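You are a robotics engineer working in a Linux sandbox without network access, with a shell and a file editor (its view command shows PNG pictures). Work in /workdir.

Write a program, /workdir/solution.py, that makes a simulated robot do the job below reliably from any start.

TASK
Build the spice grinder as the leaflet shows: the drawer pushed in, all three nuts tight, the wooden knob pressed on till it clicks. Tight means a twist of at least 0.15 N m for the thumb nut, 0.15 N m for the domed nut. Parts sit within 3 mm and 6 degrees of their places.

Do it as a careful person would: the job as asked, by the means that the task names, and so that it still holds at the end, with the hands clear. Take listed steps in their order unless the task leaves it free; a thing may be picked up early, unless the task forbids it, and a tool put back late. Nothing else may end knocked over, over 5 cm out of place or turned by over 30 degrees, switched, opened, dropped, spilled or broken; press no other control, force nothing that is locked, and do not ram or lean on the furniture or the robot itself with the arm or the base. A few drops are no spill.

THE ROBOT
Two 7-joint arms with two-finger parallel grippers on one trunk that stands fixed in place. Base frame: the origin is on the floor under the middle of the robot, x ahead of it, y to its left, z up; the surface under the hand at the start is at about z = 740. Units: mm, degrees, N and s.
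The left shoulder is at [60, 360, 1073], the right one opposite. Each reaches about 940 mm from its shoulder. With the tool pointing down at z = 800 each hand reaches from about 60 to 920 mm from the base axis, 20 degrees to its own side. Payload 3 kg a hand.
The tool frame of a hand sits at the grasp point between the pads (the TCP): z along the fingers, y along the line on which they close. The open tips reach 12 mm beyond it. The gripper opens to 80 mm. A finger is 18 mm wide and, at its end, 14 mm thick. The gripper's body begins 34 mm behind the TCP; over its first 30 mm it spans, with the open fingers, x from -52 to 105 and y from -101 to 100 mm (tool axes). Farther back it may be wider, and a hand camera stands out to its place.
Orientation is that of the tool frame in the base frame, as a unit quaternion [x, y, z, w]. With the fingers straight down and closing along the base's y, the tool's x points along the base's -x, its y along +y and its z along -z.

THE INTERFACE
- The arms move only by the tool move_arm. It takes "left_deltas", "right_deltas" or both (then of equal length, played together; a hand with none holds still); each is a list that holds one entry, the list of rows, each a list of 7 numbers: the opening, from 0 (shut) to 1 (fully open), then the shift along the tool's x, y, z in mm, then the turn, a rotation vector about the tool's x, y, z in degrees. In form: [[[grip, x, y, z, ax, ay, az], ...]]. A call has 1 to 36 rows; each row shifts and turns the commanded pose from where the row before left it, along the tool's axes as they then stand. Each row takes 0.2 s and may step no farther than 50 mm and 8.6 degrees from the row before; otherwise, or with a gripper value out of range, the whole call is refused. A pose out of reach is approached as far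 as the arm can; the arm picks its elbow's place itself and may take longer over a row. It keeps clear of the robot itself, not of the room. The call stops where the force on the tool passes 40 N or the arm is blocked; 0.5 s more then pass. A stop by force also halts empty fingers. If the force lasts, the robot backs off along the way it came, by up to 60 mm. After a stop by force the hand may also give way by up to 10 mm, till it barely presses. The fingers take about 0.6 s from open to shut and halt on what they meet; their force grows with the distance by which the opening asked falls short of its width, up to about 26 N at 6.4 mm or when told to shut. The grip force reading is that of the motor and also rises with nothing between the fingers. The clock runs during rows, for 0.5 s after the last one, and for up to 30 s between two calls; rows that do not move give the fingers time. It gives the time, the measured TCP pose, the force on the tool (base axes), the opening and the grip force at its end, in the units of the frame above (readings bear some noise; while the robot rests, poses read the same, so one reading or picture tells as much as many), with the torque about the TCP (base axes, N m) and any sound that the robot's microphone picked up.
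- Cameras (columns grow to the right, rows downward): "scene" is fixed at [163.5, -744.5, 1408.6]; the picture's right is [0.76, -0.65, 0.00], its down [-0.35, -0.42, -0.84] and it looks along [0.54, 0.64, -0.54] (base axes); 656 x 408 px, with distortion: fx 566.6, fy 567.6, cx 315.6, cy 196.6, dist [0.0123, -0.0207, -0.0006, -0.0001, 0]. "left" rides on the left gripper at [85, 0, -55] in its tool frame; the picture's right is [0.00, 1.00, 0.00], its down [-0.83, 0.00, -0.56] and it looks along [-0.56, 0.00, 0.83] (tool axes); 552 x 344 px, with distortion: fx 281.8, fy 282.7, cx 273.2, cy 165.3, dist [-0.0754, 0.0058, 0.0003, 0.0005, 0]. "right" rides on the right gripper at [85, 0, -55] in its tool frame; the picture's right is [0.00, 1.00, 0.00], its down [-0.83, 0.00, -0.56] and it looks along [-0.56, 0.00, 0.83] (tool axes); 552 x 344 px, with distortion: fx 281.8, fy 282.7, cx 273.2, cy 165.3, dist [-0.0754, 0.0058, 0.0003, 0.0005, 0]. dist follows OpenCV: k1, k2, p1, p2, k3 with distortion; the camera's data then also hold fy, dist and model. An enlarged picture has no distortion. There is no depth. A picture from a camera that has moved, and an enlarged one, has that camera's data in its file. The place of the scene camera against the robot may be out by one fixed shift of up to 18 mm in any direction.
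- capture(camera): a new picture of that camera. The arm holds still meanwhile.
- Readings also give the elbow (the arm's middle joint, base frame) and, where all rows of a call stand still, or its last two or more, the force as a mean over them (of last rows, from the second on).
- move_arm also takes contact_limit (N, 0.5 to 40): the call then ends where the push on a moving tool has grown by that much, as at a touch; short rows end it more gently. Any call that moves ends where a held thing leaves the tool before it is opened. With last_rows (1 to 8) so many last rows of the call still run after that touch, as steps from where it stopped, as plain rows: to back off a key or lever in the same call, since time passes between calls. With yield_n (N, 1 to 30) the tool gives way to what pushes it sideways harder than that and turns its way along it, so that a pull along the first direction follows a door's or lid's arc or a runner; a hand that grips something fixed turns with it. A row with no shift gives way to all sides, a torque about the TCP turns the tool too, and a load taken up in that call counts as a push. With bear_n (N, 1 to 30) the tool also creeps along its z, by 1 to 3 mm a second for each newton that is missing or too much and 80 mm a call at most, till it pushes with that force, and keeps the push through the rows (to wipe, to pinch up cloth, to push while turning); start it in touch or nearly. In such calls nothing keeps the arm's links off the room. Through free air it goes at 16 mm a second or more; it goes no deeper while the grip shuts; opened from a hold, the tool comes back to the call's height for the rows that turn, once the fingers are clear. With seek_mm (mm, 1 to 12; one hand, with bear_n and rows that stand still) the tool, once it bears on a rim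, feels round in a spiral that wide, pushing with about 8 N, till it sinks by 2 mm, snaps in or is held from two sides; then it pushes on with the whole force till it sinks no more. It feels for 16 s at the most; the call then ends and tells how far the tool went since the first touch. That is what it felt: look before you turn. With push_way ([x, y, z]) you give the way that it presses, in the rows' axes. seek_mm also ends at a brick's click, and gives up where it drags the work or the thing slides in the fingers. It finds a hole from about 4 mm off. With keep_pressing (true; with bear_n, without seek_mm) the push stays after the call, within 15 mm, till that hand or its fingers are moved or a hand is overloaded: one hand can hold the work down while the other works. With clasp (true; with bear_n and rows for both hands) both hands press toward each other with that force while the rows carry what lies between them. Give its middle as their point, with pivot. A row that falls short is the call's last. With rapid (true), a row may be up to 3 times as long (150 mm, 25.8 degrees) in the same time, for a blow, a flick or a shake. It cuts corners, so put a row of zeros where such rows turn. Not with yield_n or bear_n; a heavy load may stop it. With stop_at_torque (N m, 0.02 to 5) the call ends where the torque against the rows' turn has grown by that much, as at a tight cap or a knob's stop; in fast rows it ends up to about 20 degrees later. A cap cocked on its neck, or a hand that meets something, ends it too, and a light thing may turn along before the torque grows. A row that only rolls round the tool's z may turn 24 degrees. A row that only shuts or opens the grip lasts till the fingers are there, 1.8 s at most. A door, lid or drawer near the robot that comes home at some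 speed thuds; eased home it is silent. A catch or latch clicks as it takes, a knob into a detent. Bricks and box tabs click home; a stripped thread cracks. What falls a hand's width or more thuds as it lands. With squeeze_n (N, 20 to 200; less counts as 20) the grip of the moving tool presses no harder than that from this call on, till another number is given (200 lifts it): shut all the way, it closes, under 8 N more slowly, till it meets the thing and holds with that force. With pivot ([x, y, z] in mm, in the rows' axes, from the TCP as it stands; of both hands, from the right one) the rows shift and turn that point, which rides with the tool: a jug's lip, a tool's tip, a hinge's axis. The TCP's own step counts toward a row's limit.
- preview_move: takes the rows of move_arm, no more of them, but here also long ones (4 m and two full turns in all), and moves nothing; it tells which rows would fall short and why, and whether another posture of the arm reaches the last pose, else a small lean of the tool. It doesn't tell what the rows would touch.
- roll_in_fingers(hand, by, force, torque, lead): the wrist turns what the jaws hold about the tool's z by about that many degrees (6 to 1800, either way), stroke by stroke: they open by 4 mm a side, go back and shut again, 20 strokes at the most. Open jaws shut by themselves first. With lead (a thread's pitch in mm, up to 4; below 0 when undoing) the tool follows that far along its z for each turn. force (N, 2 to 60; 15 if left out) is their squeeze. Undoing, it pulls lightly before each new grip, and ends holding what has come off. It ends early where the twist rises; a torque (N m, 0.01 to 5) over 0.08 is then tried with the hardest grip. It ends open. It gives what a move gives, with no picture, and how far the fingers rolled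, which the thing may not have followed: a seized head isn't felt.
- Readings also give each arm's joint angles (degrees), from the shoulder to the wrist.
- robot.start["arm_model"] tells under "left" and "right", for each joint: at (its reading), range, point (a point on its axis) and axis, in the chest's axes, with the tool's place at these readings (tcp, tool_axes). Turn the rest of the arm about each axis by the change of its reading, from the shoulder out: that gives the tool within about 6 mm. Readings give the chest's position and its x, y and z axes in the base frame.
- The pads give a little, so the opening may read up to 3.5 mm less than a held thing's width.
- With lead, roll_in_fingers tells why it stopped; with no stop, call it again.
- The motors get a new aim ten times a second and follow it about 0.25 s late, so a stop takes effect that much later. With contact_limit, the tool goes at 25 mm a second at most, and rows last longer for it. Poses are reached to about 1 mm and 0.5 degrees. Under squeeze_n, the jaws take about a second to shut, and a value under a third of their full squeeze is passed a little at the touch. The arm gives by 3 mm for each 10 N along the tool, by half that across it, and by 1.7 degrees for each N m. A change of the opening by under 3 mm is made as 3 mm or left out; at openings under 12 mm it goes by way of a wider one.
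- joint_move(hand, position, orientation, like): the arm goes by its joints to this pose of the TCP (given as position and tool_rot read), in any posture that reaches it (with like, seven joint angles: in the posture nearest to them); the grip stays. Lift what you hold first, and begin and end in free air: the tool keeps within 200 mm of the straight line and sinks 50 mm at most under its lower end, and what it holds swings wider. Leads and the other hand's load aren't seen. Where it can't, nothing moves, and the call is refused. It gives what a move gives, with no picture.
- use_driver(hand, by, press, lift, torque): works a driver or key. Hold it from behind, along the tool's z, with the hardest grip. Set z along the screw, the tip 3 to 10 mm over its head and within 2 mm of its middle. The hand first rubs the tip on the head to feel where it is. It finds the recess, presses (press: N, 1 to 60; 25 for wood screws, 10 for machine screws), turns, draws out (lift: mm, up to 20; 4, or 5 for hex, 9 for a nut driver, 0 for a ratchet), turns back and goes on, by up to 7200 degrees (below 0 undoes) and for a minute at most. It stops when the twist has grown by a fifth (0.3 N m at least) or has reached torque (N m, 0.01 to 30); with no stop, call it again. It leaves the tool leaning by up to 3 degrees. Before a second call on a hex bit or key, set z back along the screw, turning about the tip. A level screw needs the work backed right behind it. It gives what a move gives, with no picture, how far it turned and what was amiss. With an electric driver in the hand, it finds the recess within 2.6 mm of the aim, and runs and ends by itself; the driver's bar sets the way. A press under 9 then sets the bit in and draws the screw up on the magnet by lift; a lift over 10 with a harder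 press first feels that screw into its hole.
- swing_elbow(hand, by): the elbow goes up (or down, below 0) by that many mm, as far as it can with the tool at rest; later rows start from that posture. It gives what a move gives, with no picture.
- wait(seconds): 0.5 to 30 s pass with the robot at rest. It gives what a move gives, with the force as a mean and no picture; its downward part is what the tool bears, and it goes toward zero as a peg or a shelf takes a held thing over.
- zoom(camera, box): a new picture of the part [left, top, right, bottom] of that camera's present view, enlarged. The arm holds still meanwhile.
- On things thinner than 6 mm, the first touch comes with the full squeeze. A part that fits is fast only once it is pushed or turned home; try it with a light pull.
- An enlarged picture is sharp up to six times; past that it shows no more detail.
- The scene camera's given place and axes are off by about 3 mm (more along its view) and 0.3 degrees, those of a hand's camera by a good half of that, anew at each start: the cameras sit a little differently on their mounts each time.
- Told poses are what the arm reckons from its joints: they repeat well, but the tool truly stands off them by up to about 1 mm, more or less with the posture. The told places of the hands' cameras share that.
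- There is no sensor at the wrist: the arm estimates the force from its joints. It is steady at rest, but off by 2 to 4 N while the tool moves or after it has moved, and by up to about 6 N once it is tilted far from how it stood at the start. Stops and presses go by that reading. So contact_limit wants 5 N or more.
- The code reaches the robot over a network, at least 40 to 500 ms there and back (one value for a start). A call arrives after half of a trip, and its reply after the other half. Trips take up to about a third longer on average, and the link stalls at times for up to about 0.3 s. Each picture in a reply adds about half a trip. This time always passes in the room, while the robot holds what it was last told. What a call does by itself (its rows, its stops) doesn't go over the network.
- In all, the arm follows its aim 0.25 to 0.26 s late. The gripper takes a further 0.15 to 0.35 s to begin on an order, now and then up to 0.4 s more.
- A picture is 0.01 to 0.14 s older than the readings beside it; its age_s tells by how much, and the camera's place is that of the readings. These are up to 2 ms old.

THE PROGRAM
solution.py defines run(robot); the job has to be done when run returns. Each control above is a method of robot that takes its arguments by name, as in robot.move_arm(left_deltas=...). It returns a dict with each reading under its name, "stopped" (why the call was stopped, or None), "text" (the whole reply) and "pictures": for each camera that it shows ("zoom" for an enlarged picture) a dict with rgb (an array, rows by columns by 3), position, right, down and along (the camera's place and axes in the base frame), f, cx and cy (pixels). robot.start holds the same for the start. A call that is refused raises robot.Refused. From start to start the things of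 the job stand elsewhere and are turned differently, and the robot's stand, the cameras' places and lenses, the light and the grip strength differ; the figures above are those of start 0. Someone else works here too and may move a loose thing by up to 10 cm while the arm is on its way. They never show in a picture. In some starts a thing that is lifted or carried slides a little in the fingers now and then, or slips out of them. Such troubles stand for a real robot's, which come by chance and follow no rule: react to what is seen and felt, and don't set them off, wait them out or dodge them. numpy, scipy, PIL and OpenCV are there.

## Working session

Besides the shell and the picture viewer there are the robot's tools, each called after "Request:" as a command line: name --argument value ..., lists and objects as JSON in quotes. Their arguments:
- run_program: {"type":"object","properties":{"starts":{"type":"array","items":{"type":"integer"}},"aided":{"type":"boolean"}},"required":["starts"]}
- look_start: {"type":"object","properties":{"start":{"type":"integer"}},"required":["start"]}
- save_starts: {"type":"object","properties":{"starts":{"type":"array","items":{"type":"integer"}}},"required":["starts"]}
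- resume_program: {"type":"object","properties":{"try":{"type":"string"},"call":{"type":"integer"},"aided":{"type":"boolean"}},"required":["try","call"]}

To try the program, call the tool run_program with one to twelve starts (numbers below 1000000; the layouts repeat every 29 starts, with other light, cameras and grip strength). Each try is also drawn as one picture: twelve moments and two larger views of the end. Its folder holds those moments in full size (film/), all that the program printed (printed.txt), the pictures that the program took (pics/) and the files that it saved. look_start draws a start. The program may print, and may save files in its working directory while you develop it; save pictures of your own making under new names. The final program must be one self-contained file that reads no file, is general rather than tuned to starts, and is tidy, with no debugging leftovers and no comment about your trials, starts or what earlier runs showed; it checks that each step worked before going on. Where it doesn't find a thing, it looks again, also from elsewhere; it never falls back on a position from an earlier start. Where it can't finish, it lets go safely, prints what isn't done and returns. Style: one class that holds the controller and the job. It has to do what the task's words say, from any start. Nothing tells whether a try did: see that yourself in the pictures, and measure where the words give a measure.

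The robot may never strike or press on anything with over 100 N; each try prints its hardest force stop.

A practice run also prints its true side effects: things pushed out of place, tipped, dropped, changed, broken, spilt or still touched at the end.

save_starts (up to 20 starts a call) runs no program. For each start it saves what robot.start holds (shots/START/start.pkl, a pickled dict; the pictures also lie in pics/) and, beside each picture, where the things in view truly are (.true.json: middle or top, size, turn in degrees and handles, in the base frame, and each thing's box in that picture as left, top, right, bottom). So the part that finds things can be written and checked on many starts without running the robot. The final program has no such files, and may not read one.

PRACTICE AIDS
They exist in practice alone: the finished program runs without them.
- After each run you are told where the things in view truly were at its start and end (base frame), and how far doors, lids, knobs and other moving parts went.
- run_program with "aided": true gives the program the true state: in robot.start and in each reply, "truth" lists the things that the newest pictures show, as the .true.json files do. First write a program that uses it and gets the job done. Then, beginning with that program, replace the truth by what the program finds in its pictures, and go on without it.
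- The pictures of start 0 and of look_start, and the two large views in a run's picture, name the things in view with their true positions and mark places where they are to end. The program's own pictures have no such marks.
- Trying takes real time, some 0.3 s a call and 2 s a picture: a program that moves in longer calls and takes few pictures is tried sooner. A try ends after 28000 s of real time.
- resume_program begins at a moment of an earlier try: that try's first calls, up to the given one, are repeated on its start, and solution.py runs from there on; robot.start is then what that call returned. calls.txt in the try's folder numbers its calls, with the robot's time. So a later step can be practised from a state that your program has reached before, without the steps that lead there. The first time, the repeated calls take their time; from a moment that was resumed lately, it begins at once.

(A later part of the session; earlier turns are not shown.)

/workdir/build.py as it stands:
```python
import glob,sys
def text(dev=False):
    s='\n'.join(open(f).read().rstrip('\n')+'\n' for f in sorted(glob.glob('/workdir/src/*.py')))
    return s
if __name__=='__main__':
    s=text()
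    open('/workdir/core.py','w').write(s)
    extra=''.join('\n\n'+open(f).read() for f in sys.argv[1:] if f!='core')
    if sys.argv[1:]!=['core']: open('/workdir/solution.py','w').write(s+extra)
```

```bash
cd /workdir && cat src/20_parts.py src/25_holds.py
```

```text
# ---------------------------------------------------------------- the parts

THROW = 89.0  # from the shaft to the pin of the crank
POST = [(3, 82), (3, 131), (2.85, 131), (2.85, 146), (2.0, 147)]
THUMB_NUT = [turned("brass", [(6.75, 0), (6.75, 4.4), (11.8, 4.4), (11.8, 14)], [bore(3.2, 0, 14)])]

SOLIDS = {
    "case": [
        block("black", 74, 66, (2, 14)),
        block("dark wood", 62, 58, (14, 72),
              [block(None, 42.3, (-58, 46), (14, 56.5)), bore(21.3, 70, 72)]),
        block("dark wood", 72, 62, (72, 82), [bore(21.3, 72, 82)]),
        turned("steel", POST, frame=shift(60)),
        turned("steel", POST, frame=shift(-60)),
    ],
    "drawer": [
        block("pale wood", 41.5, (-36, 62), (0, 38), [block(None, 36, (-36, 57), (4, 38))]),
        block("dark wood", 45, (-44, -36), (0, 45)),
        turned("brass", [(4, 44), (4, 53), (8.7, 53), (8.7, 60), (6, 63.5)],
               frame=shift(z=22) @ turn(x=90)),
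    ],
    "ring": [
        turned("black", [(19.5, 0), (20, 0.5), (20, 11), (25.25, 11), (26, 11.75), (26, 21.5)],
               [turned(None, [(13.25, 0), (13.25, 11.25), (17.7, 21.5)])]),
    ],
    "shaft": [
        turned("steel", [(12.5, 0), (12.5, 11.5), (5.88, 31.5), (5.88, 80), (4.8, 80), (4.8, 88),
                         (2.85, 89), (2.85, 102), (2.0, 103)]),
    ],
    "hopper": [
        turned("copper", [(30.75, 0), (30.75, 10.75), (48, 42.5)],
               [turned(None, [(26, 0), (26, 11.5), (44.25, 42.5)])]),
    ],
    "bridge": [
        block("black", 70, 14, (0, 8), [bore(9.5, 0, 8), bore(3.5, 0, 8, 60), bore(3.5, 0, 8, -60)]),
    ],
    "first thumb nut": THUMB_NUT,
    "second thumb nut": THUMB_NUT,
    "bushing": [
        turned("grey", [(8.5, 0), (9, 0.5), (9, 6), (13, 6), (13, 14.5), (12.5, 15)],
               [turned(None, [(6.2, 0), (6.2, 14.5), (6.7, 15)])]),
    ],
    "collar": [
        turned("grey", [(19.9, 0), (19.9, 8.2), (19.4, 9)], [turned(None, [(6.2, 0), (6.2, 8), (7.2, 9)])]),
    ],
    "crank": [
        block("red", 12, 11.1, (0, 8.8), [block(None, 4.45, 4.45, (0, 8.8))]),
        block("red", (11.5, 99.2), 8, (0, 8.25)),
        turned("steel", [(4, 8.25), (4, 23.7), (3, 24.7)], frame=shift(THROW)),
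    ],
    "domed nut": [
        turned("black", [(8, 0), (8, 4.5), (13, 4.5), (13, 14), (10.3, 17.3), (4, 18.8)], [bore(3.2, 0, 14)]),
    ],
    "knob": [turned("pale wood", [(11, 0), (11, 15.8), (15, 22.5), (15, 30.8), (9.1, 37)])],
    "rest": [
        block("pale wood", (31, 42), 52, (0, 10)),
        block("pale wood", (-42, -31), 52, (0, 10)),
        block("pale wood", 31, 7, (0, 4)),
    ],
    "leaflet": [block("paper", 210, (0, 2), (0, 305), frame=shift(y=-96) @ turn(x=-30))],
}


def finger_solids(gap):
    fingers = []
    for frame in (shift(y=gap / 2), turn(z=180) @ shift(y=gap / 2)):
        fingers += [block(None, 9, (0, 14), (-9, 12), frame=frame),
                    block(None, 10, (0, 20), (-18, -9), frame=frame),
                    block(None, 11, (0, 27), (-34, -18), frame=frame)]
    return fingers


PALM = [
    block(None, 19, 101, (-55, -34)),
    block(None, 30, 101, (-103, -55)),
    block(None, (-52, -26), 20, (-83, -47)),
    block(None, (70, 110), 15, (-88, -49)),
    block(None, (30, 72), 10, (-105, -62)),
    block(None, 22, (0, 95), (-150, -103)),
    turned(None, [(50, -270), (50, -103)]),
]

# The outline of an open finger's pad, as the hand's camera sees it.
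PAD_OUTLINE = np.array([
    [(8.2, 54.0, 10.5), (8.2, 39.9, 10.0)], [(8.2, 49.8, 9.7), (8.2, 49.9, -4.3)],
    [(8.2, 55.0, 9.8), (8.2, 55.1, -4.4)], [(7.2, 48.9, -4.9), (-8.8, 48.9, -4.8)],
    [(-9.8, 48.8, -4.8), (-9.8, 41.2, -4.6)], [(-9.8, 40.7, -3.7), (-9.8, 40.7, 1.6)]])
OPEN_PADS = [wire(np.vstack([PAD_OUTLINE, PAD_OUTLINE * (1, -1, 1)]))]
# In the case's frame: where each part belongs, and the height at which its underside
# first meets what it goes on.
SEATS = {
    "drawer": (shift(0, -22.3, 14.5), None),
    "ring": (shift(z=70.5), 82),
    "shaft": (shift(z=70), 93),
    "hopper": (shift(z=82), 93),
    "bridge": (shift(z=124), 147),
    "first thumb nut": (shift(60, 0, 132), 147),
    "second thumb nut": (shift(-60, 0, 132), 147),
    "bushing": (shift(z=126), 173),
    "collar": (shift(z=141), 173),
    "crank": (shift(z=150), 173),
    "domed nut": (shift(z=160), 173),
    "knob": (shift(THROW, 0, 158), 174),
}
# How far some parts stay above their seats until they are screwed or pressed home.
PROUD = {"bridge": 3, "first thumb nut": 6, "second thumb nut": 6, "domed nut": 6, "knob": 3}
# The parts that go on another part than the case, and the point on it to aim for.
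GUIDES = {
    "bushing": ("shaft", (0, 0, 90)), "collar": ("shaft", (0, 0, 90)),
    "crank": ("shaft", (0, 0, 90)), "domed nut": ("shaft", (0, 0, 100)),
    "knob": ("crank", (THROW, 0, 24.7)),
}

# Round parts: the height of the grasp point on the axis, the width there, and the
# height of the middle of the band that is gripped.
ROUND_HOLDS = {
    "ring": (25.5, 51.5, 16.5), "shaft": (75, 11, 55), "first thumb nut": (15, 23, 9.4),
    "second thumb nut": (15, 23, 9.4), "bushing": (20, 25.5, 10.5), "collar": (14, 39, 4.5),
    "domed nut": (15, 24.5, 9.2), "knob": (29, 29, 26.5),
}
# The tilts at which round parts come to rest on the table, the usual one first, each with
# how much further over a part may be let go and still settle there.
NUT_TILTS = {0: 22, 48: 14, 90: 15, 180: 0}
TILTS = {
    "ring": {0: 30, 63: 39, 90: 0, 180: 0}, "shaft": {0: 8, 96: 0}, "hopper": {0: 30, 68: 32, 180: 0},
    "first thumb nut": NUT_TILTS, "second thumb nut": NUT_TILTS,
    "bushing": {0: 22, 56: 12, 90: 13, 180: 0}, "collar": {0: 40, 90: 0},
    "domed nut": {0: 20, 42: 16, 84: 14, 180: 0}, "knob": {80: 30, 0: 12, 133: 0, 180: 0},
}
# Parts that line up with jaws which come rolled to one side: the greatest roll, the depth
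# along the fingers that it turns about, and by how much each degree lifts and widens the hold.
ROLLS = {
    "case": (24, 0, -0.4, 0.17), "drawer": (12, 4, 0, 0),
    "bridge": (12, 12, -0.03, 0), "crank": (6, 12, 0.4, 0),
}


def is_tipped(pose):
    return tilt_of(pose) > 30


def is_round(name):
    return name in TILTS


def basic_holds(name):
    """Grasps in a part's frame, as (tool pose, width, whether it serves for fitting)."""
    around, both_ways = range(0, 360, 15), (0, 180)
    if name in ROUND_HOLDS:
        height, width, _ = ROUND_HOLDS[name]
        return [(shift(z=height) @ turn(z=a) @ DOWN, width, True) for a in around]
    if name == "hopper":
        return [(turn(z=a) @ shift(0, 42.8, 36.5) @ turn(x=-30.5) @ turn(z=b) @ DOWN, 3.6, True)
                for a in around for b in both_ways]
    if name == "case":
        return [(shift(0, y, 83.3) @ turn(z=a) @ DOWN, 42.8, True)
                for y in (-40.7, 40.7) for a in both_ways]
    if name == "drawer":
        sides = [(shift(x, y, 36) @ turn(z=a) @ DOWN, 5, (y, a) == (-22, 90))
                 for x in (-38.8, 38.8) for y in (-22, 40) for a in (90, -90)]
        ends = [(shift(0, y, z) @ turn(z=a) @ DOWN, width, False)
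                for y, z, width in ((-40, 46, 8), (59.5, 36, 5)) for a in both_ways]
        return sides + ends
    if name == "bridge":
        return [(shift(x, 0, 14.3) @ turn(z=a) @ DOWN, 27.5, abs(x) == 29)
                for x in (-29, 29, 0) for a in both_ways]
    arm = [(shift(x, 0, 13.7) @ turn(z=a) @ DOWN, 15.5 if x else 22, x == 0)
           for x in (0, 24, 46, 68) for a in both_ways]
    return arm + [(shift(THROW, 0, 25) @ turn(z=a) @ DOWN, 8.4, False) for a in around[::2]]


def holds(name, pose, purpose):
    """The ways to take a part as it lies, in order to "fit", "move" or merely "fetch" it."""
    tipped, ways = is_tipped(pose), []
    if tipped and is_round(name) and purpose != "fit":
        spin = np.degrees(np.arctan2(-pose[2, 1], -pose[2, 0]))
        across = holds_across(name, round(tilt_of(pose)), round(pose[2, 3], 1), purpose == "move")
        ways += [dict(way, taken=turn(z=spin) @ way["taken"]) for way in across]
    if purpose != "fetch" and not (tipped and (purpose == "fit" or name in ROUND_HOLDS)):
        lie = turn(z=-yaw_of(pose)) @ shift(*-pose[:2, 3]) @ pose if tilt_of(pose) > 3 else on_table(0, 0)
        ways += holds_as_it_lies(name, tuple(lie.round(4).flat), purpose == "fit")
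    return ways


def fits_round(name, grasp, opening):
    """Whether an open hand has room for a part."""
    return min(clearances(PALM, [grasp], cloud(name)) - 3,
               clearances(finger_solids(opening), [grasp], cloud(name))) > 0


@functools.cache
def holds_as_it_lies(name, lie, for_fitting):
    """The basic holds, and ones that lean away from them to reach farther."""
    pose, tips = np.reshape(lie, (4, 4)), finger_solids(0)
    tipped = is_tipped(pose)
    pitches = (0,) if for_fitting else range(-50, 51, 10)
    limit, pivot, lift, widening = (0, 0, 0, 0) if for_fitting or is_round(name) else ROLLS[name]
    found = []
    for (basic, width, fits), pitch, roll in itertools.product(
            basic_holds(name), pitches, range(-limit, limit + 1, 6)):
        grasp, width = basic @ turn(y=pitch), width + widening * abs(roll)
        opening = min(80, width + (9 if name == "case" else 17))
        if for_fitting and not fits or tipped and (pose @ grasp)[2, 2] > -0.6:
            continue
        upright, leaning = lowest(tips, [pose @ basic, pose @ grasp])
        grasp = inv(pose) @ raised(pose @ grasp, max(0, (1.8 if tipped else upright) - leaning))
        taken = raised(grasp, lift * abs(roll)) @ shift(z=pivot) @ turn(x=roll) @ shift(z=-pivot)
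        if fits_round(name, taken, opening):
            found.append(dict(grasp=grasp, taken=taken, width=width, opening=opening,
                              least=max(width - 4, width / 2),
                              cost=abs(pitch) / 5 + abs(roll) + 4 * (not fits)))
    return found


@functools.cache
def holds_across(name, tilt, height, square):
    """Holds on a round part that is tipped about its y.

    Square ones span a diameter, and can stand the part up by leaning the other way. In any
    other the part may shift as the jaws shut, so those serve only to bring it nearer.
    """
    pose, found = shift(z=height) @ turn(y=tilt), []
    band = shift(*carry(pose, (0, 0, ROUND_HOLDS[name][2] if name in ROUND_HOLDS else 1)))
    headings = (0, 180) if square else range(0, 360, 30)
    for heading, lean in itertools.product(headings, range(-50, 51, 10)):
        tool = band @ turn(z=heading) @ DOWN @ turn(y=lean) @ shift(z=-4)
        grasp = inv(pose) @ raised(tool, max(0, 1.8 - lowest(finger_solids(0), [tool])[0]))
        x, y, z = carry(inv(grasp), cloud(name)).T
        span = y[(np.abs(x) < 9) & (z < 12)]
        grasp, width = grasp @ shift(y=(span.min() + span.max()) / 2), round(np.ptp(span)) - 0.5
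        if width < 66 and fits_round(name, grasp, min(80, width + 17)):
            found += [dict(grasp=grasp, taken=turn(z=spin) @ grasp, width=width, opening=min(80, width + 17),
                           least=width - 4 if square else 6, cost=abs(lean) / 5)
                      for spin in (range(0, 360, 30) if tilt > 173 and square else (0,))]
    return found


def better_tilts(name, pose):
    """Tilts at which to let go of a part, so that it settles more nearly upright than it lies."""
    return {rest + share * leeway for rest, leeway in TILTS[name].items() for share in (0, 0.5, 1)
            if rest < tilt_of(pose) - 20}


def settled(name, pose):
    """How a part that is let go in a pose, tipped about its y, comes to lie."""
    if not is_round(name) or tilt_of(pose) < 1:
        return pose
    rest = max(tilt for tilt in TILTS[name] if tilt < tilt_of(pose) + 8)
    lie = pose @ turn(y=rest - tilt_of(pose))
    return raised(lie, TABLE_Z - carry(lie, cloud(name))[:, 2].min() if rest else TABLE_Z - lie[2, 3])


def resting(name, tilt):
    """The pose of a round part that lies with its middle over the origin, tipped by tilt."""
    x, _, z = carry(turn(y=tilt), cloud(name)).T
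    return shift(-(x.min() + x.max()) / 2, 0, -z.min()) @ turn(y=tilt) if tilt else np.eye(4)


def grounded(name, pose):
    """A measured pose made level, and set on the table, where it nearly is so."""
    pose = levelled(pose) if tilt_of(pose) < 3 else pose
    bottom = carry(pose, cloud(name))[:, 2].min() if tilt_of(pose) > 1 else pose[2, 3]
    return raised(pose, TABLE_Z - bottom) if bottom < TABLE_Z + 3.5 else pose


def lies(name):
    """The ways in which a thing may lie at the origin, the usual first, each with its turns."""
    if name == "leaflet":
        return [(np.eye(4), range(-114, -65, 3))]
    if is_round(name):
        step = 8 if name == "shaft" else 20
        return [(resting(name, tilt), range(0, 360 if tilt % 180 else 1, step)) for tilt in TILTS[name]]
    heights = (10, 0) if name == "bridge" else (0,)
    return [(shift(z=z), range(0, 180 if name in ("bridge", "rest") else 360, 8)) for z in heights]


@functools.cache
def cloud(name):
    """Points all over a part, to keep clear of."""
    spacing = {"leaflet": 10, "case": 6, "drawer": 5}.get(name, 3.5)
    return np.vstack([surface_points(solid, spacing) for solid in SOLIDS[name]])
```

```bash
cd /workdir && sed -n 26,209p src/10_geometry.py; sed -n 60,175p src/40_search.py
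```

```text
# ---------------------------------------------------------------- poses

def shift(x=0.0, y=0.0, z=0.0):
    pose = np.eye(4)
    pose[:3, 3] = x, y, z
    return pose


def turn(x=0.0, y=0.0, z=0.0):
    """The pose turned by a rotation vector."""
    pose = np.eye(4)
    pose[:3, :3] = Rotation.from_rotvec([x, y, z], degrees=True).as_matrix()
    return pose


def carry(pose, points):
    return np.asarray(points, float) @ pose[:3, :3].T + pose[:3, 3]


def rotation_of(pose):
    return Rotation.from_matrix(pose[:3, :3]).as_rotvec(degrees=True)


def yaw_of(pose):
    return np.degrees(np.arctan2(pose[1, 0] - pose[0, 1], pose[0, 0] + pose[1, 1]))


def tilt_of(pose):
    return np.degrees(np.arccos(np.clip(pose[2, 2], -1, 1)))


def wrap(angle):
    return (angle + 180.0) % 360.0 - 180.0


def on_table(x, y, yaw=0.0):
    return shift(x, y, TABLE_Z) @ turn(z=yaw)


def levelled(pose):
    return shift(*pose[:3, 3]) @ turn(z=yaw_of(pose))


def raised(pose, height):
    return shift(z=height) @ pose


DOWN = turn(y=180)


# ---------------------------------------------------------------- solids

def block(colour, x, y, z, holes=(), frame=np.eye(4)):
    """A box; each extent is a (low, high) pair or a half width."""
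    low, high = np.array([(-e, e) if np.isscalar(e) else e for e in (x, y, z)], float).T
    if colour:
        low, high = low + (ROUNDING, ROUNDING, 0), high - ROUNDING
    return dict(colour=colour, frame=frame, low=low, high=high, profile=None, holes=holes)


def turned(colour, profile, holes=(), frame=np.eye(4)):
    """A body of revolution about z, from (radius, height) pairs."""
    profile = np.array(profile, float)
    radius = profile[:, 0].max()
    solid = block(None, radius, radius, (profile[0, 1], profile[-1, 1]), holes, frame)
    return dict(solid, colour=colour, profile=profile)


def wire(lines):
    """Straight edges with no body between them."""
    lines = np.array(lines, float)
    return dict(block(None, 0, 0, 0), lines=lines)


def bore(radius, low, high, x=0.0):
    return turned(None, [(radius, low), (radius, high)], frame=shift(x))


def inside(solid, points, depth):
    """Which points, given in the solid's own frame, lie deeper than depth in it."""
    within = np.all((points > solid["low"] + depth) & (points < solid["high"] - depth), axis=-1)
    if solid["profile"] is not None:
        radius, height = solid["profile"].T
        limit = np.interp(points[..., 2], height, radius) - depth
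        within &= np.hypot(points[..., 0], points[..., 1]) < limit
    for hole in solid["holes"]:
        within &= ~inside(hole, carry(inv(hole["frame"]), points), -depth)
    return within


def placed(solids, pose):
    return [dict(solid, frame=pose @ solid["frame"]) for solid in solids]


def hidden(points, eye, solids):
    """Which points cannot be seen from the eye."""
    blocked = np.zeros(len(points), bool)
    for solid in solids:
        back = inv(solid["frame"])
        start = carry(back, points)
        ray = carry(back, eye) - start + 1e-9
        first, second = (solid["low"] - start) / ray, (solid["high"] - start) / ray
        enter = np.maximum(np.minimum(first, second).max(axis=1), 0)
        leave = np.minimum(np.maximum(first, second).min(axis=1), 1)
        hit = np.flatnonzero((leave > enter) & ~blocked)
        along = enter[hit, None] + (leave - enter)[hit, None] * np.linspace(0.01, 0.99, 36)
        samples = start[hit, None] + along[..., None] * ray[hit, None]
        blocked[hit] = inside(solid, samples, 0.15).any(axis=1)
    return blocked


def line_points(start, end, spacing):
    count = max(1, round(norm(end - start) / spacing))
    points = start + np.outer((np.arange(count) + 0.5) / count, end - start)
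    return points, np.tile((end - start) / norm(end - start), (count, 1))


def circle_points(radius, height, spacing):
    angle = np.linspace(0, 2 * np.pi, max(8, round(2 * np.pi * radius / spacing)), endpoint=False)
    cos, sin = np.cos(angle), np.sin(angle)
    return np.c_[radius * cos, radius * sin, height + 0 * cos], np.c_[-sin, cos, 0 * cos]


def solid_edges(solid, eye, spacing):
    """Lines that may show from the eye, as (points, tangents, is a sharp corner)."""
    lines = []
    if "lines" in solid:
        lines = [(*line_points(a, b, spacing), True) for a, b in solid["lines"]]
    elif solid["profile"] is None:
        corners = np.array(list(itertools.product(*zip(solid["low"], solid["high"]))))
        for a, b in itertools.combinations(corners, 2):
            if np.count_nonzero(a != b) == 1:
                lines.append((*line_points(a, b, spacing), True))
    else:
        profile = solid["profile"]
        steps = np.diff(profile, axis=0)
        slopes = np.degrees(np.r_[0, np.arctan2(steps[:, 1], steps[:, 0]), np.pi])
        for (radius, height), bend in zip(profile, np.abs(np.diff(slopes))):
            lines.append((*circle_points(radius, height, spacing), bend > 40))
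        ex, ey, ez = carry(inv(solid["frame"]), eye)
        for (r, z), (dr, dz) in zip(profile, steps):
            cosine = (r + dr / dz * (ez - z)) / np.hypot(ex, ey) if dz else 2.0
            for side in (-1, 1) if abs(cosine) < 1 else ():
                angle = np.arctan2(ey, ex) + side * np.arccos(cosine)
                out = np.array([np.cos(angle), np.sin(angle), 0.0])
                ends = r * out + z * UP, (r + dr) * out + (z + dz) * UP
                lines.append((*line_points(*ends, spacing), True))
    frame = solid["frame"]
    lines = [(carry(frame, p), t @ frame[:3, :3].T, sharp) for p, t, sharp in lines]
    for hole in placed(solid["holes"], frame):
        lines += solid_edges(hole, eye, spacing)
    return lines


def surface_points(solid, spacing):
    """Points all over a solid, in the frame that it is placed in."""
    if solid["profile"] is None:
        axes = [np.linspace(a, b, int((b - a) / spacing) + 2)
                for a, b in zip(solid["low"], solid["high"])]
        points = np.stack(np.meshgrid(*axes), axis=-1).reshape(-1, 3)
        points = points[np.any((points == solid["low"]) | (points == solid["high"]), axis=1)]
    else:
        outline = np.vstack([[0, solid["low"][2]], solid["profile"], [0, solid["high"][2]]])
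        rings = [np.linspace(a, b, int(norm(b - a) / spacing) + 1, endpoint=False)
                 for a, b in zip(outline, outline[1:])]
        points = np.vstack([circle_points(r, z, spacing)[0] for r, z in np.vstack(rings)])
    points = np.vstack([points] + [surface_points(hole, spacing) for hole in solid["holes"]])
    nudges = np.array(list(itertools.product((-0.4, 0.4), repeat=3)))
    return carry(solid["frame"], points[inside(solid, points + nudges[:, None], 0.0).any(axis=0)])


def distance_to(solid, points):
    """Distance of points, in the solid's own frame, to the box or cylinder round it."""
    x, y, z = np.maximum(solid["low"] - points, points - solid["high"]).T
    if solid["profile"] is not None:
        x, y = np.hypot(*points.T[:2]) - solid["high"][0], z
        z = np.full_like(y, -np.inf)
    outside = np.sqrt(sum(np.maximum(gap, 0) ** 2 for gap in (x, y, z)))
    return outside + np.minimum(np.maximum(x, np.maximum(y, z)), 0)


def corners_of(solids):
    return np.vstack([carry(s["frame"], list(itertools.product(*zip(s["low"], s["high"]))))
                      for s in solids])
        points = surface_points(solid, 4 + np.max(solid["high"] - solid["low"]) / 12)
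        points = points[carry(inv(view["camera"]), points)[:, 2] > 20]
        if len(points) > 2:
            pixels = np.clip(project(view, points)[0], -5000, 5000).astype(np.int32)
            hull = cv2.convexHull(pixels)
            cv2.fillConvexPoly(mask, hull, 0)
            cv2.polylines(mask, [hull], True, 0, 4)
    return mask


def layer_maker(views, known):
    """Gives layer(colour, *heights): from -1 to 1, whether the views show that colour there."""
    masks = [unexplained(view, known) for view in views]
    coarse = cv2.resize(GRID, None, fx=0.25, fy=0.25)

    @functools.cache
    def layer(colour, *heights):
        total, weight = 0.0, 0.3
        for view, mask in zip(views, masks):
            share, seen = 0.0, 1.0
            for height in heights:
                plane = np.dstack([coarse, np.full(coarse.shape[:2], TABLE_Z + height)])
                pixels = cv2.resize(project(view, plane)[0].astype(np.float32), GRID.shape[1::-1])
                share = np.maximum(share, sample(colour_maps(view)[colour], pixels))
                seen = seen * cv2.remap(mask, pixels, None, cv2.INTER_LINEAR)
            total, weight = total + seen * (2 * share - 1), weight + seen
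        return total / weight

    return layer


def wall_distance(views):
    """The x at which the table ends ahead of the robot."""
    table = cv2.blur(layer_maker(views, [])("table", 0), (5, 5)) > 0.3
    ends = np.where(table, GRID[..., 0], 0).max(axis=0)
    return np.percentile(ends[(GRID[0, :, 1] > 50) & (GRID[0, :, 1] < 450)], 60)


def colour_probes(solids):
    """Points, in groups of one colour and height, that show of solids from above."""
    groups = {}
    for solid in solids:
        if solid["colour"] == "steel":
            along = np.linspace(solid["low"][2], solid["high"][2], 21 if len(solids) == 1 else 0)
            points = carry(solid["frame"], np.outer(along, UP))
        else:
            points = surface_points(solid, CELL) - 0.8 * UP
            points = points[inside(solid, carry(inv(solid["frame"]), points), 0.3)] + 0.8 * UP
            points = points[~hidden(points, 1e4 * UP, solids) & (points[:, 2] < 100)]
        step = max(4, round(np.ptp(points[:, 2]) / 8)) if len(points) else 1
        for point in points:
            groups.setdefault((solid["colour"], round(point[2] / step) * step), []).append(point)
    return groups


def template_score(layer, groups, outline, yaw):
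    """For every grid cell, how well the probes fit there with bare table round them."""
    half = int(norm(outline[:, :2], axis=1).max() / CELL) + 7

    def cells(points):
        return np.rint(carry(turn(z=yaw), points)[:, :2] / CELL).astype(np.int32) + half

    score, count = 0.0, sum(map(len, groups.values()))
    for (colour, height), points in groups.items():
        kernel = np.zeros((2 * half + 1,) * 2, np.float32)
        np.add.at(kernel, tuple(cells(points).T), 1 / count)
        score = score + cv2.filter2D(layer(colour, height), -1, kernel)
    outside = np.ones((2 * half + 1,) * 2, np.uint8)
    cv2.fillConvexPoly(outside, cv2.convexHull(cells(outline)[:, ::-1].copy()), 0)
    away = cv2.distanceTransform(outside, cv2.DIST_L2, 3)
    border = ((away > 0.5) & (away < 4)).astype(np.float32)
    top = max(height for _, height in groups)
    return (score + cv2.filter2D(layer("table", 0, top), -1, border / border.sum())) / 2


def candidates(layer, solids, lie, yaws, allowed, count):
    """The likeliest poses of a part that lies in a given way, each with its score."""
    groups = colour_probes(placed(solids, lie))
    outline = np.vstack([surface_points(solid, 5) for solid in placed(solids, lie)])
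    outline = outline[outline[:, 2] < 100]
    scores = np.array([template_score(layer, groups, outline, yaw) for yaw in yaws])
    scores[:, ~allowed] = -1
    found = []
    for _ in range(count):
        k, i, j = np.unravel_index(np.argmax(scores), scores.shape)
        found.append((scores[k, i, j], on_table(*GRID[i, j], yaws[k]) @ lie))
        similar = np.abs(wrap(np.array(yaws) - yaws[k])) < 35
        scores[similar, max(i - 6, 0):i + 7, max(j - 6, 0):j + 7] = -1
    return found


def colour_votes(views, colour, points, solids):
    """How likely each sighting of the points is to be of that colour."""
    votes = [np.zeros(0)]
    for view in views:
        pixels, seen = project(view, points)
        seen[seen] = ~hidden(points[seen], view["camera"][:3, 3], solids + view["hands"])
        if seen.any():
            votes.append(sample(colour_maps(view)[colour], pixels[seen][None])[0])
    return np.concatenate(votes)


def colour_share(solids, pose, views, others):
    """The share of a part's visible surface that has the colour it should have."""
    solids, votes = placed(solids, pose), []
    spacing = 1 + max(np.max(s["high"] - s["low"]) for s in solids) / 20
    for solid in solids:
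        if solid["colour"] != "steel" or len(solids) == 1:
            points = surface_points(solid, spacing)
            votes.append(colour_votes(views, solid["colour"], points, solids + others))
    votes = np.concatenate(votes)
    return votes.sum() / (len(votes) + 5)


def main_colour(solids):
    return max(solids, key=lambda solid: np.prod(solid["high"] - solid["low"]))["colour"]
```

```bash
cd /workdir && python build.py devhooks.py && cat runs/071_start23/calls.txt | sed -n '440,674p' | awk '{printf "%s %s %s; ", $1,$2,$4}' | cut -c1-4000
```

```text
440 893.7 move_arm; 441 895.1 move_arm; 442 897.5 move_arm; 443 899.7 move_arm; 444 901.5 move_arm; 445 903.7 move_arm; 446 906.0 move_arm; 447 908.2 move_arm; 448 909.4 move_arm; 449 909.5 capture; 450 909.7 capture; 451 911.7 move_arm; 452 911.8 capture; 453 912.0 capture; 454 914.2 move_arm; 455 914.3 capture; 456 914.5 capture; 457 916.4 move_arm; 458 916.5 capture; 459 916.7 capture; 460 922.7 move_arm; 461 924.9 move_arm; 462 925.7 move_arm; 463 928.1 move_arm; 464 929.7 move_arm; 465 929.8 capture; 466 931.5 move_arm; 467 931.6 zoom; 468 933.0 move_arm; 469 933.8 move_arm; 470 936.0 move_arm; 471 937.4 move_arm; 472 938.8 move_arm; 473 941.4 move_arm; 474 943.3 move_arm; 475 944.5 move_arm; 476 945.9 move_arm; 477 948.2 move_arm; 478 950.6 move_arm; 479 952.4 move_arm; 480 955.4 move_arm; 481 957.6 move_arm; 482 959.8 move_arm; 483 961.0 move_arm; 484 961.2 capture; 485 961.4 capture; 486 964.0 move_arm; 487 964.1 capture; 488 964.3 capture; 489 966.6 move_arm; 490 966.7 capture; 491 966.9 capture; 492 968.9 move_arm; 493 969.0 capture; 494 969.2 capture; 495 977.1 move_arm; 496 980.0 move_arm; 497 981.2 swing_elbow; 498 982.1 move_arm; 499 984.3 move_arm; 500 986.3 move_arm; 501 986.4 zoom; 502 988.9 move_arm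; 503 991.1 move_arm; 504 992.4 swing_elbow; 505 992.5 zoom; 506 995.3 move_arm; 507 997.5 move_arm; 508 997.6 zoom; 509 1000.0 move_arm; 510 1002.2 move_arm; 511 1003.0 move_arm; 512 1003.1 zoom; 513 1006.1 move_arm; 514 1007.6 move_arm; 515 1010.6 move_arm; 516 1012.8 move_arm; 517 1014.2 move_arm; 518 1014.3 capture; 519 1014.5 capture; 520 1017.3 move_arm; 521 1017.4 capture; 522 1017.5 capture; 523 1019.8 move_arm; 524 1019.9 capture; 525 1020.1 capture; 526 1022.8 move_arm; 527 1022.9 capture; 528 1023.1 capture; 529 1029.7 move_arm; 530 1032.1 move_arm; 531 1033.3 move_arm; 532 1033.5 zoom; 533 1035.8 move_arm; 534 1038.0 move_arm; 535 1039.0 move_arm; 536 1039.1 zoom; 537 1042.1 move_arm; 538 1044.3 move_arm; 539 1045.3 move_arm; 540 1045.5 zoom; 541 1047.9 move_arm; 542 1050.3 move_arm; 543 1050.5 zoom; 544 1053.4 move_arm; 545 1054.8 move_arm; 546 1055.0 capture; 547 1055.4 zoom; 548 1056.8 capture; 549 1057.3 zoom; 550 1060.9 move_arm; 551 1063.1 move_arm; 552 1065.0 move_arm; 553 1067.1 move_arm; 554 1069.3 move_arm; 555 1071.6 move_arm; 556 1073.8 move_arm; 557 1073.9 capture; 558 1074.0 capture; 559 1076.7 move_arm; 560 1076.8 capture; 561 1077.0 capture; 562 1079.4 move_arm; 563 1079.5 capture; 564 1079.7 capture; 565 1081.5 move_arm; 566 1081.6 capture; 567 1081.8 capture; 568 1088.5 move_arm; 569 1091.5 move_arm; 570 1093.8 move_arm; 571 1095.4 move_arm; 572 1095.5 zoom; 573 1097.8 move_arm; 574 1100.1 move_arm; 575 1100.2 zoom; 576 1103.2 move_arm; 577 1103.3 capture; 578 1105.0 move_arm; 579 1105.1 zoom; 580 1106.8 move_arm; 581 1108.2 move_arm; 582 1110.5 move_arm; 583 1112.7 move_arm; 584 1114.5 move_arm; 585 1116.7 move_arm; 586 1119.7 move_arm; 587 1122.0 move_arm; 588 1123.2 move_arm; 589 1123.3 capture; 590 1123.5 capture; 591 1126.1 move_arm; 592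 1126.2 capture; 593 1126.4 capture; 594 1128.8 move_arm; 595 1128.9 capture; 596 1129.1 capture; 597 1131.1 move_arm; 598 1131.2 capture; 599 1131.4 capture; 600 1136.7 move_arm; 601 1138.9 move_arm; 602 1139.7 move_arm; 603 1142.0 move_arm; 604 1144.2 move_arm; 605 1146.4 move_arm; 606 1147.8 move_arm; 607 1147.9 capture; 608 1149.5 move_arm; 609 1149.7 zoom; 610 1151.1 move_arm; 611 1152.5 move_arm; 612 1154.8 move_arm; 613 1157.2 move_arm; 614 1159.7 move_arm; 615 1162.1 move_arm; 616 1164.3 move_arm; 617 1166.6 move_arm; 618 1169.0 move_arm; 619 1170.2 move_arm; 620 1170.3 capture; 621 1170.5 capture; 622 1172.5 move_arm; 623 1172.7 capture; 624 1172.8 capture; 625 1175.0 move_arm; 626 1175.1 capture; 627 1175.3 capture; 628 1177.1 move_arm; 629 1177.2 capture; 630 1177.4 capture; 631 1183.9 move_arm; 632 1185.0 move_arm; 633 1187.2 move_arm; 634 1188.2 move_arm; 635 1188.3 capture; 636 1190.0 move_arm; 637 1190.2 zoom; 638 1191.8 move_arm; 63
```

Request:
run_program --starts '[20,21,23]' --aided true

```text
start 20: the program ran to its end; ended at 553 s after 341 calls; force stops 0; side effects: none; picture: runs/072_start20/film.png
truly, at the start (base frame, mm): spice grinder case middle [748.0, 81.0, 813.0], turned -10.0 degrees; grinder drawer middle [598.0, 230.0, 762.0], turned -100.0 degrees; grinding ring middle [708.0, 375.0, 751.0], turned -132.0 degrees; cone shaft middle [845.0, 214.0, 791.0], turned -96.0 degrees; copper hopper middle [558.0, 402.0, 761.0], turned 155.0 degrees; iron bridge middle [771.0, -220.0, 754.0], turned -92.0 degrees; white bushing middle [364.0, -111.0, 747.0], turned -79.0 degrees; notched collar middle [507.0, 106.0, 744.0], turned -30.0 degrees; red crank middle [580.0, 53.0, 752.0], turned 79.0 degrees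; thumb nut middle [523.0, -54.0, 747.0], turned -175.0 degrees; thumb nut middle [717.0, -86.0, 747.0], turned 64.0 degrees; domed nut middle [685.0, -333.0, 749.0], turned -45.0 degrees; wooden knob middle [491.0, 25.0, 754.0], turned -147.0 degrees; grinder parts rest middle [743.0, -219.0, 745.0], turned -92.0 degrees; leaflet middle [928.0, -322.0, 873.0], turned -93.0 degrees
truly, at the end (base frame, mm): spice grinder case middle [641.0, 61.0, 813.0], turned -15.0 degrees; grinder drawer middle [635.0, 40.0, 776.0], turned -15.0 degrees; grinding ring middle [641.0, 61.0, 821.0], turned -102.0 degrees; cone shaft middle [845.0, 214.0, 791.0], turned -96.0 degrees; copper hopper middle [558.0, 402.0, 761.0], turned 155.0 degrees; iron bridge middle [771.0, -220.0, 754.0], turned -92.0 degrees; white bushing middle [364.0, -111.0, 747.0], turned -79.0 degrees; notched collar middle [507.0, 106.0, 744.0], turned -30.0 degrees; red crank middle [540.0, -300.0, 752.0], turned 0.0 degrees; thumb nut middle [523.0, -54.0, 747.0], turned -175.0 degrees; thumb nut middle [717.0, -86.0, 747.0], turned 64.0 degrees; domed nut middle [685.0, -333.0, 749.0], turned -45.0 degrees; wooden knob middle [491.0, 25.0, 754.0], turned -147.0 degrees; grinder parts rest middle [743.0, -219.0, 745.0], turned -92.0 degrees
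shaft: there is no free path for the left hand
shaft: there is no free path for the left hand
shaft: there is no free path for the left hand
shaft: there is no free path for the left hand
shaft: there is no free path for the left hand
shaft: there is no free path for the left hand
shaft: there is no free path for the left hand
shaft: there is no free path for the left hand

start 21: the program ran to its end; ended at 1525 s after 771 calls; force stops 0; side effects: none; picture: runs/072_start21/film.png
truly, at the start (base frame, mm): spice grinder case middle [630.0, 88.0, 813.0], turned 95.0 degrees; grinder drawer middle [891.0, 90.0, 762.0], turned -86.0 degrees; grinding ring middle [465.0, 231.0, 751.0], turned 42.0 degrees; cone shaft middle [885.0, 177.0, 791.0], turned -80.0 degrees; copper hopper middle [714.0, 291.0, 761.0], turned 11.0 degrees; iron bridge middle [775.0, -227.0, 754.0], turned -112.0 degrees; white bushing middle [788.0, -39.0, 747.0], turned 72.0 degrees; notched collar middle [583.0, -345.0, 744.0], turned 113.0 degrees; red crank middle [610.0, -192.0, 752.0], turned 118.0 degrees; thumb nut middle [428.0, -151.0, 747.0], turned 104.0 degrees; thumb nut middle [719.0, -117.0, 747.0], turned 114.0 degrees; domed nut middle [514.0, 72.0, 749.0], turned 49.0 degrees; wooden knob middle [576.0, -92.0, 754.0], turned 172.0 degrees; grinder parts rest middle [749.0, -217.0, 745.0], turned -112.0 degrees; leaflet middle [991.0, -248.0, 873.0], turned -90.0 degrees
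truly, at the end (base frame, mm): spice grinder case middle [659.0, 20.0, 813.0], turned 162.0 degrees; grinder drawer middle [666.0, 40.0, 776.0], turned 162.0 degrees; grinding ring middle [658.0, 20.0, 821.0], turned 58.0 degrees; cone shaft middle [658.0, 20.0, 861.0], turned -26.0 degrees; copper hopper middle [658.0, 21.0, 843.0], turned 8.0 degrees; iron bridge middle [659.0, 20.0, 868.0], turned 162.0 degrees; white bushing middle [658.0, 20.0, 874.0], turned -62.0 degrees; notched collar middle [658.0, 20.0, 885.0], turned 135.0 degrees; red crank middle [617.0, 33.0, 903.0], turned 163.0 degrees; thumb nut middle [602.0, 38.0, 879.0], turned 131.0 degrees; thumb nut middle [716.0, 1.0, 879.0], turned -8.0 degrees; domed nut middle [658.0, 20.0, 909.0], turned -108.0 degrees; wooden knob middle [574.0, 46.0, 918.0], turned 78.0 degrees
drawer: the drawer is not where it was
ring: the ring slipped out of the fingers
knob: the knob slipped out of the fingers

start 23: the program ran to its end; ended at 1285 s after 617 calls; force stops 0; side effects: none; picture: runs/072_start23/film.png
truly, at the start (base frame, mm): spice grinder case middle [690.0, 0.0, 813.0], turned -90.0 degrees; grinder drawer middle [629.0, 146.0, 762.0], turned -81.0 degrees; grinding ring middle [857.0, 74.0, 751.0], turned 3.0 degrees; cone shaft middle [790.0, 281.0, 791.0], turned -83.0 degrees; copper hopper middle [485.0, -19.0, 761.0], turned 121.0 degrees; iron bridge middle [765.0, -273.0, 754.0], turned -82.0 degrees; white bushing middle [639.0, -174.0, 747.0], turned -157.0 degrees; notched collar middle [419.0, -128.0, 744.0], turned 157.0 degrees; red crank middle [542.0, -207.0, 752.0], turned -85.0 degrees; thumb nut middle [594.0, -242.0, 747.0], turned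 -134.0 degrees; thumb nut middle [369.0, -187.0, 747.0], turned 114.0 degrees; domed nut middle [708.0, -152.0, 749.0], turned 9.0 degrees; wooden knob middle [551.0, -311.0, 754.0], turned -172.0 degrees; grinder parts rest middle [737.0, -277.0, 745.0], turned -82.0 degrees; leaflet middle [956.0, -280.0, 873.0], turned -89.0 degrees
truly, at the end (base frame, mm): spice grinder case middle [663.0, -21.0, 813.0], turned -152.0 degrees; grinder drawer middle [652.0, -1.0, 776.0], turned -152.0 degrees; grinding ring middle [662.0, -21.0, 821.0], turned -15.0 degrees; cone shaft middle [662.0, -21.0, 861.0], turned -162.0 degrees; copper hopper middle [663.0, -21.0, 843.0], turned 121.0 degrees; iron bridge middle [663.0, -20.0, 868.0], turned -152.0 degrees; white bushing middle [662.0, -21.0, 874.0], turned 162.0 degrees; notched collar middle [662.0, -21.0, 886.0], turned 156.0 degrees; red crank middle [623.0, -41.0, 903.0], turned -152.0 degrees; thumb nut middle [716.0, 7.0, 879.0], turned 130.0 degrees; thumb nut middle [610.0, -49.0, 879.0], turned -146.0 degrees; domed nut middle [662.0, -21.0, 909.0], turned 173.0 degrees; wooden knob middle [583.0, -62.0, 918.0], turned -5.0 degrees
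```

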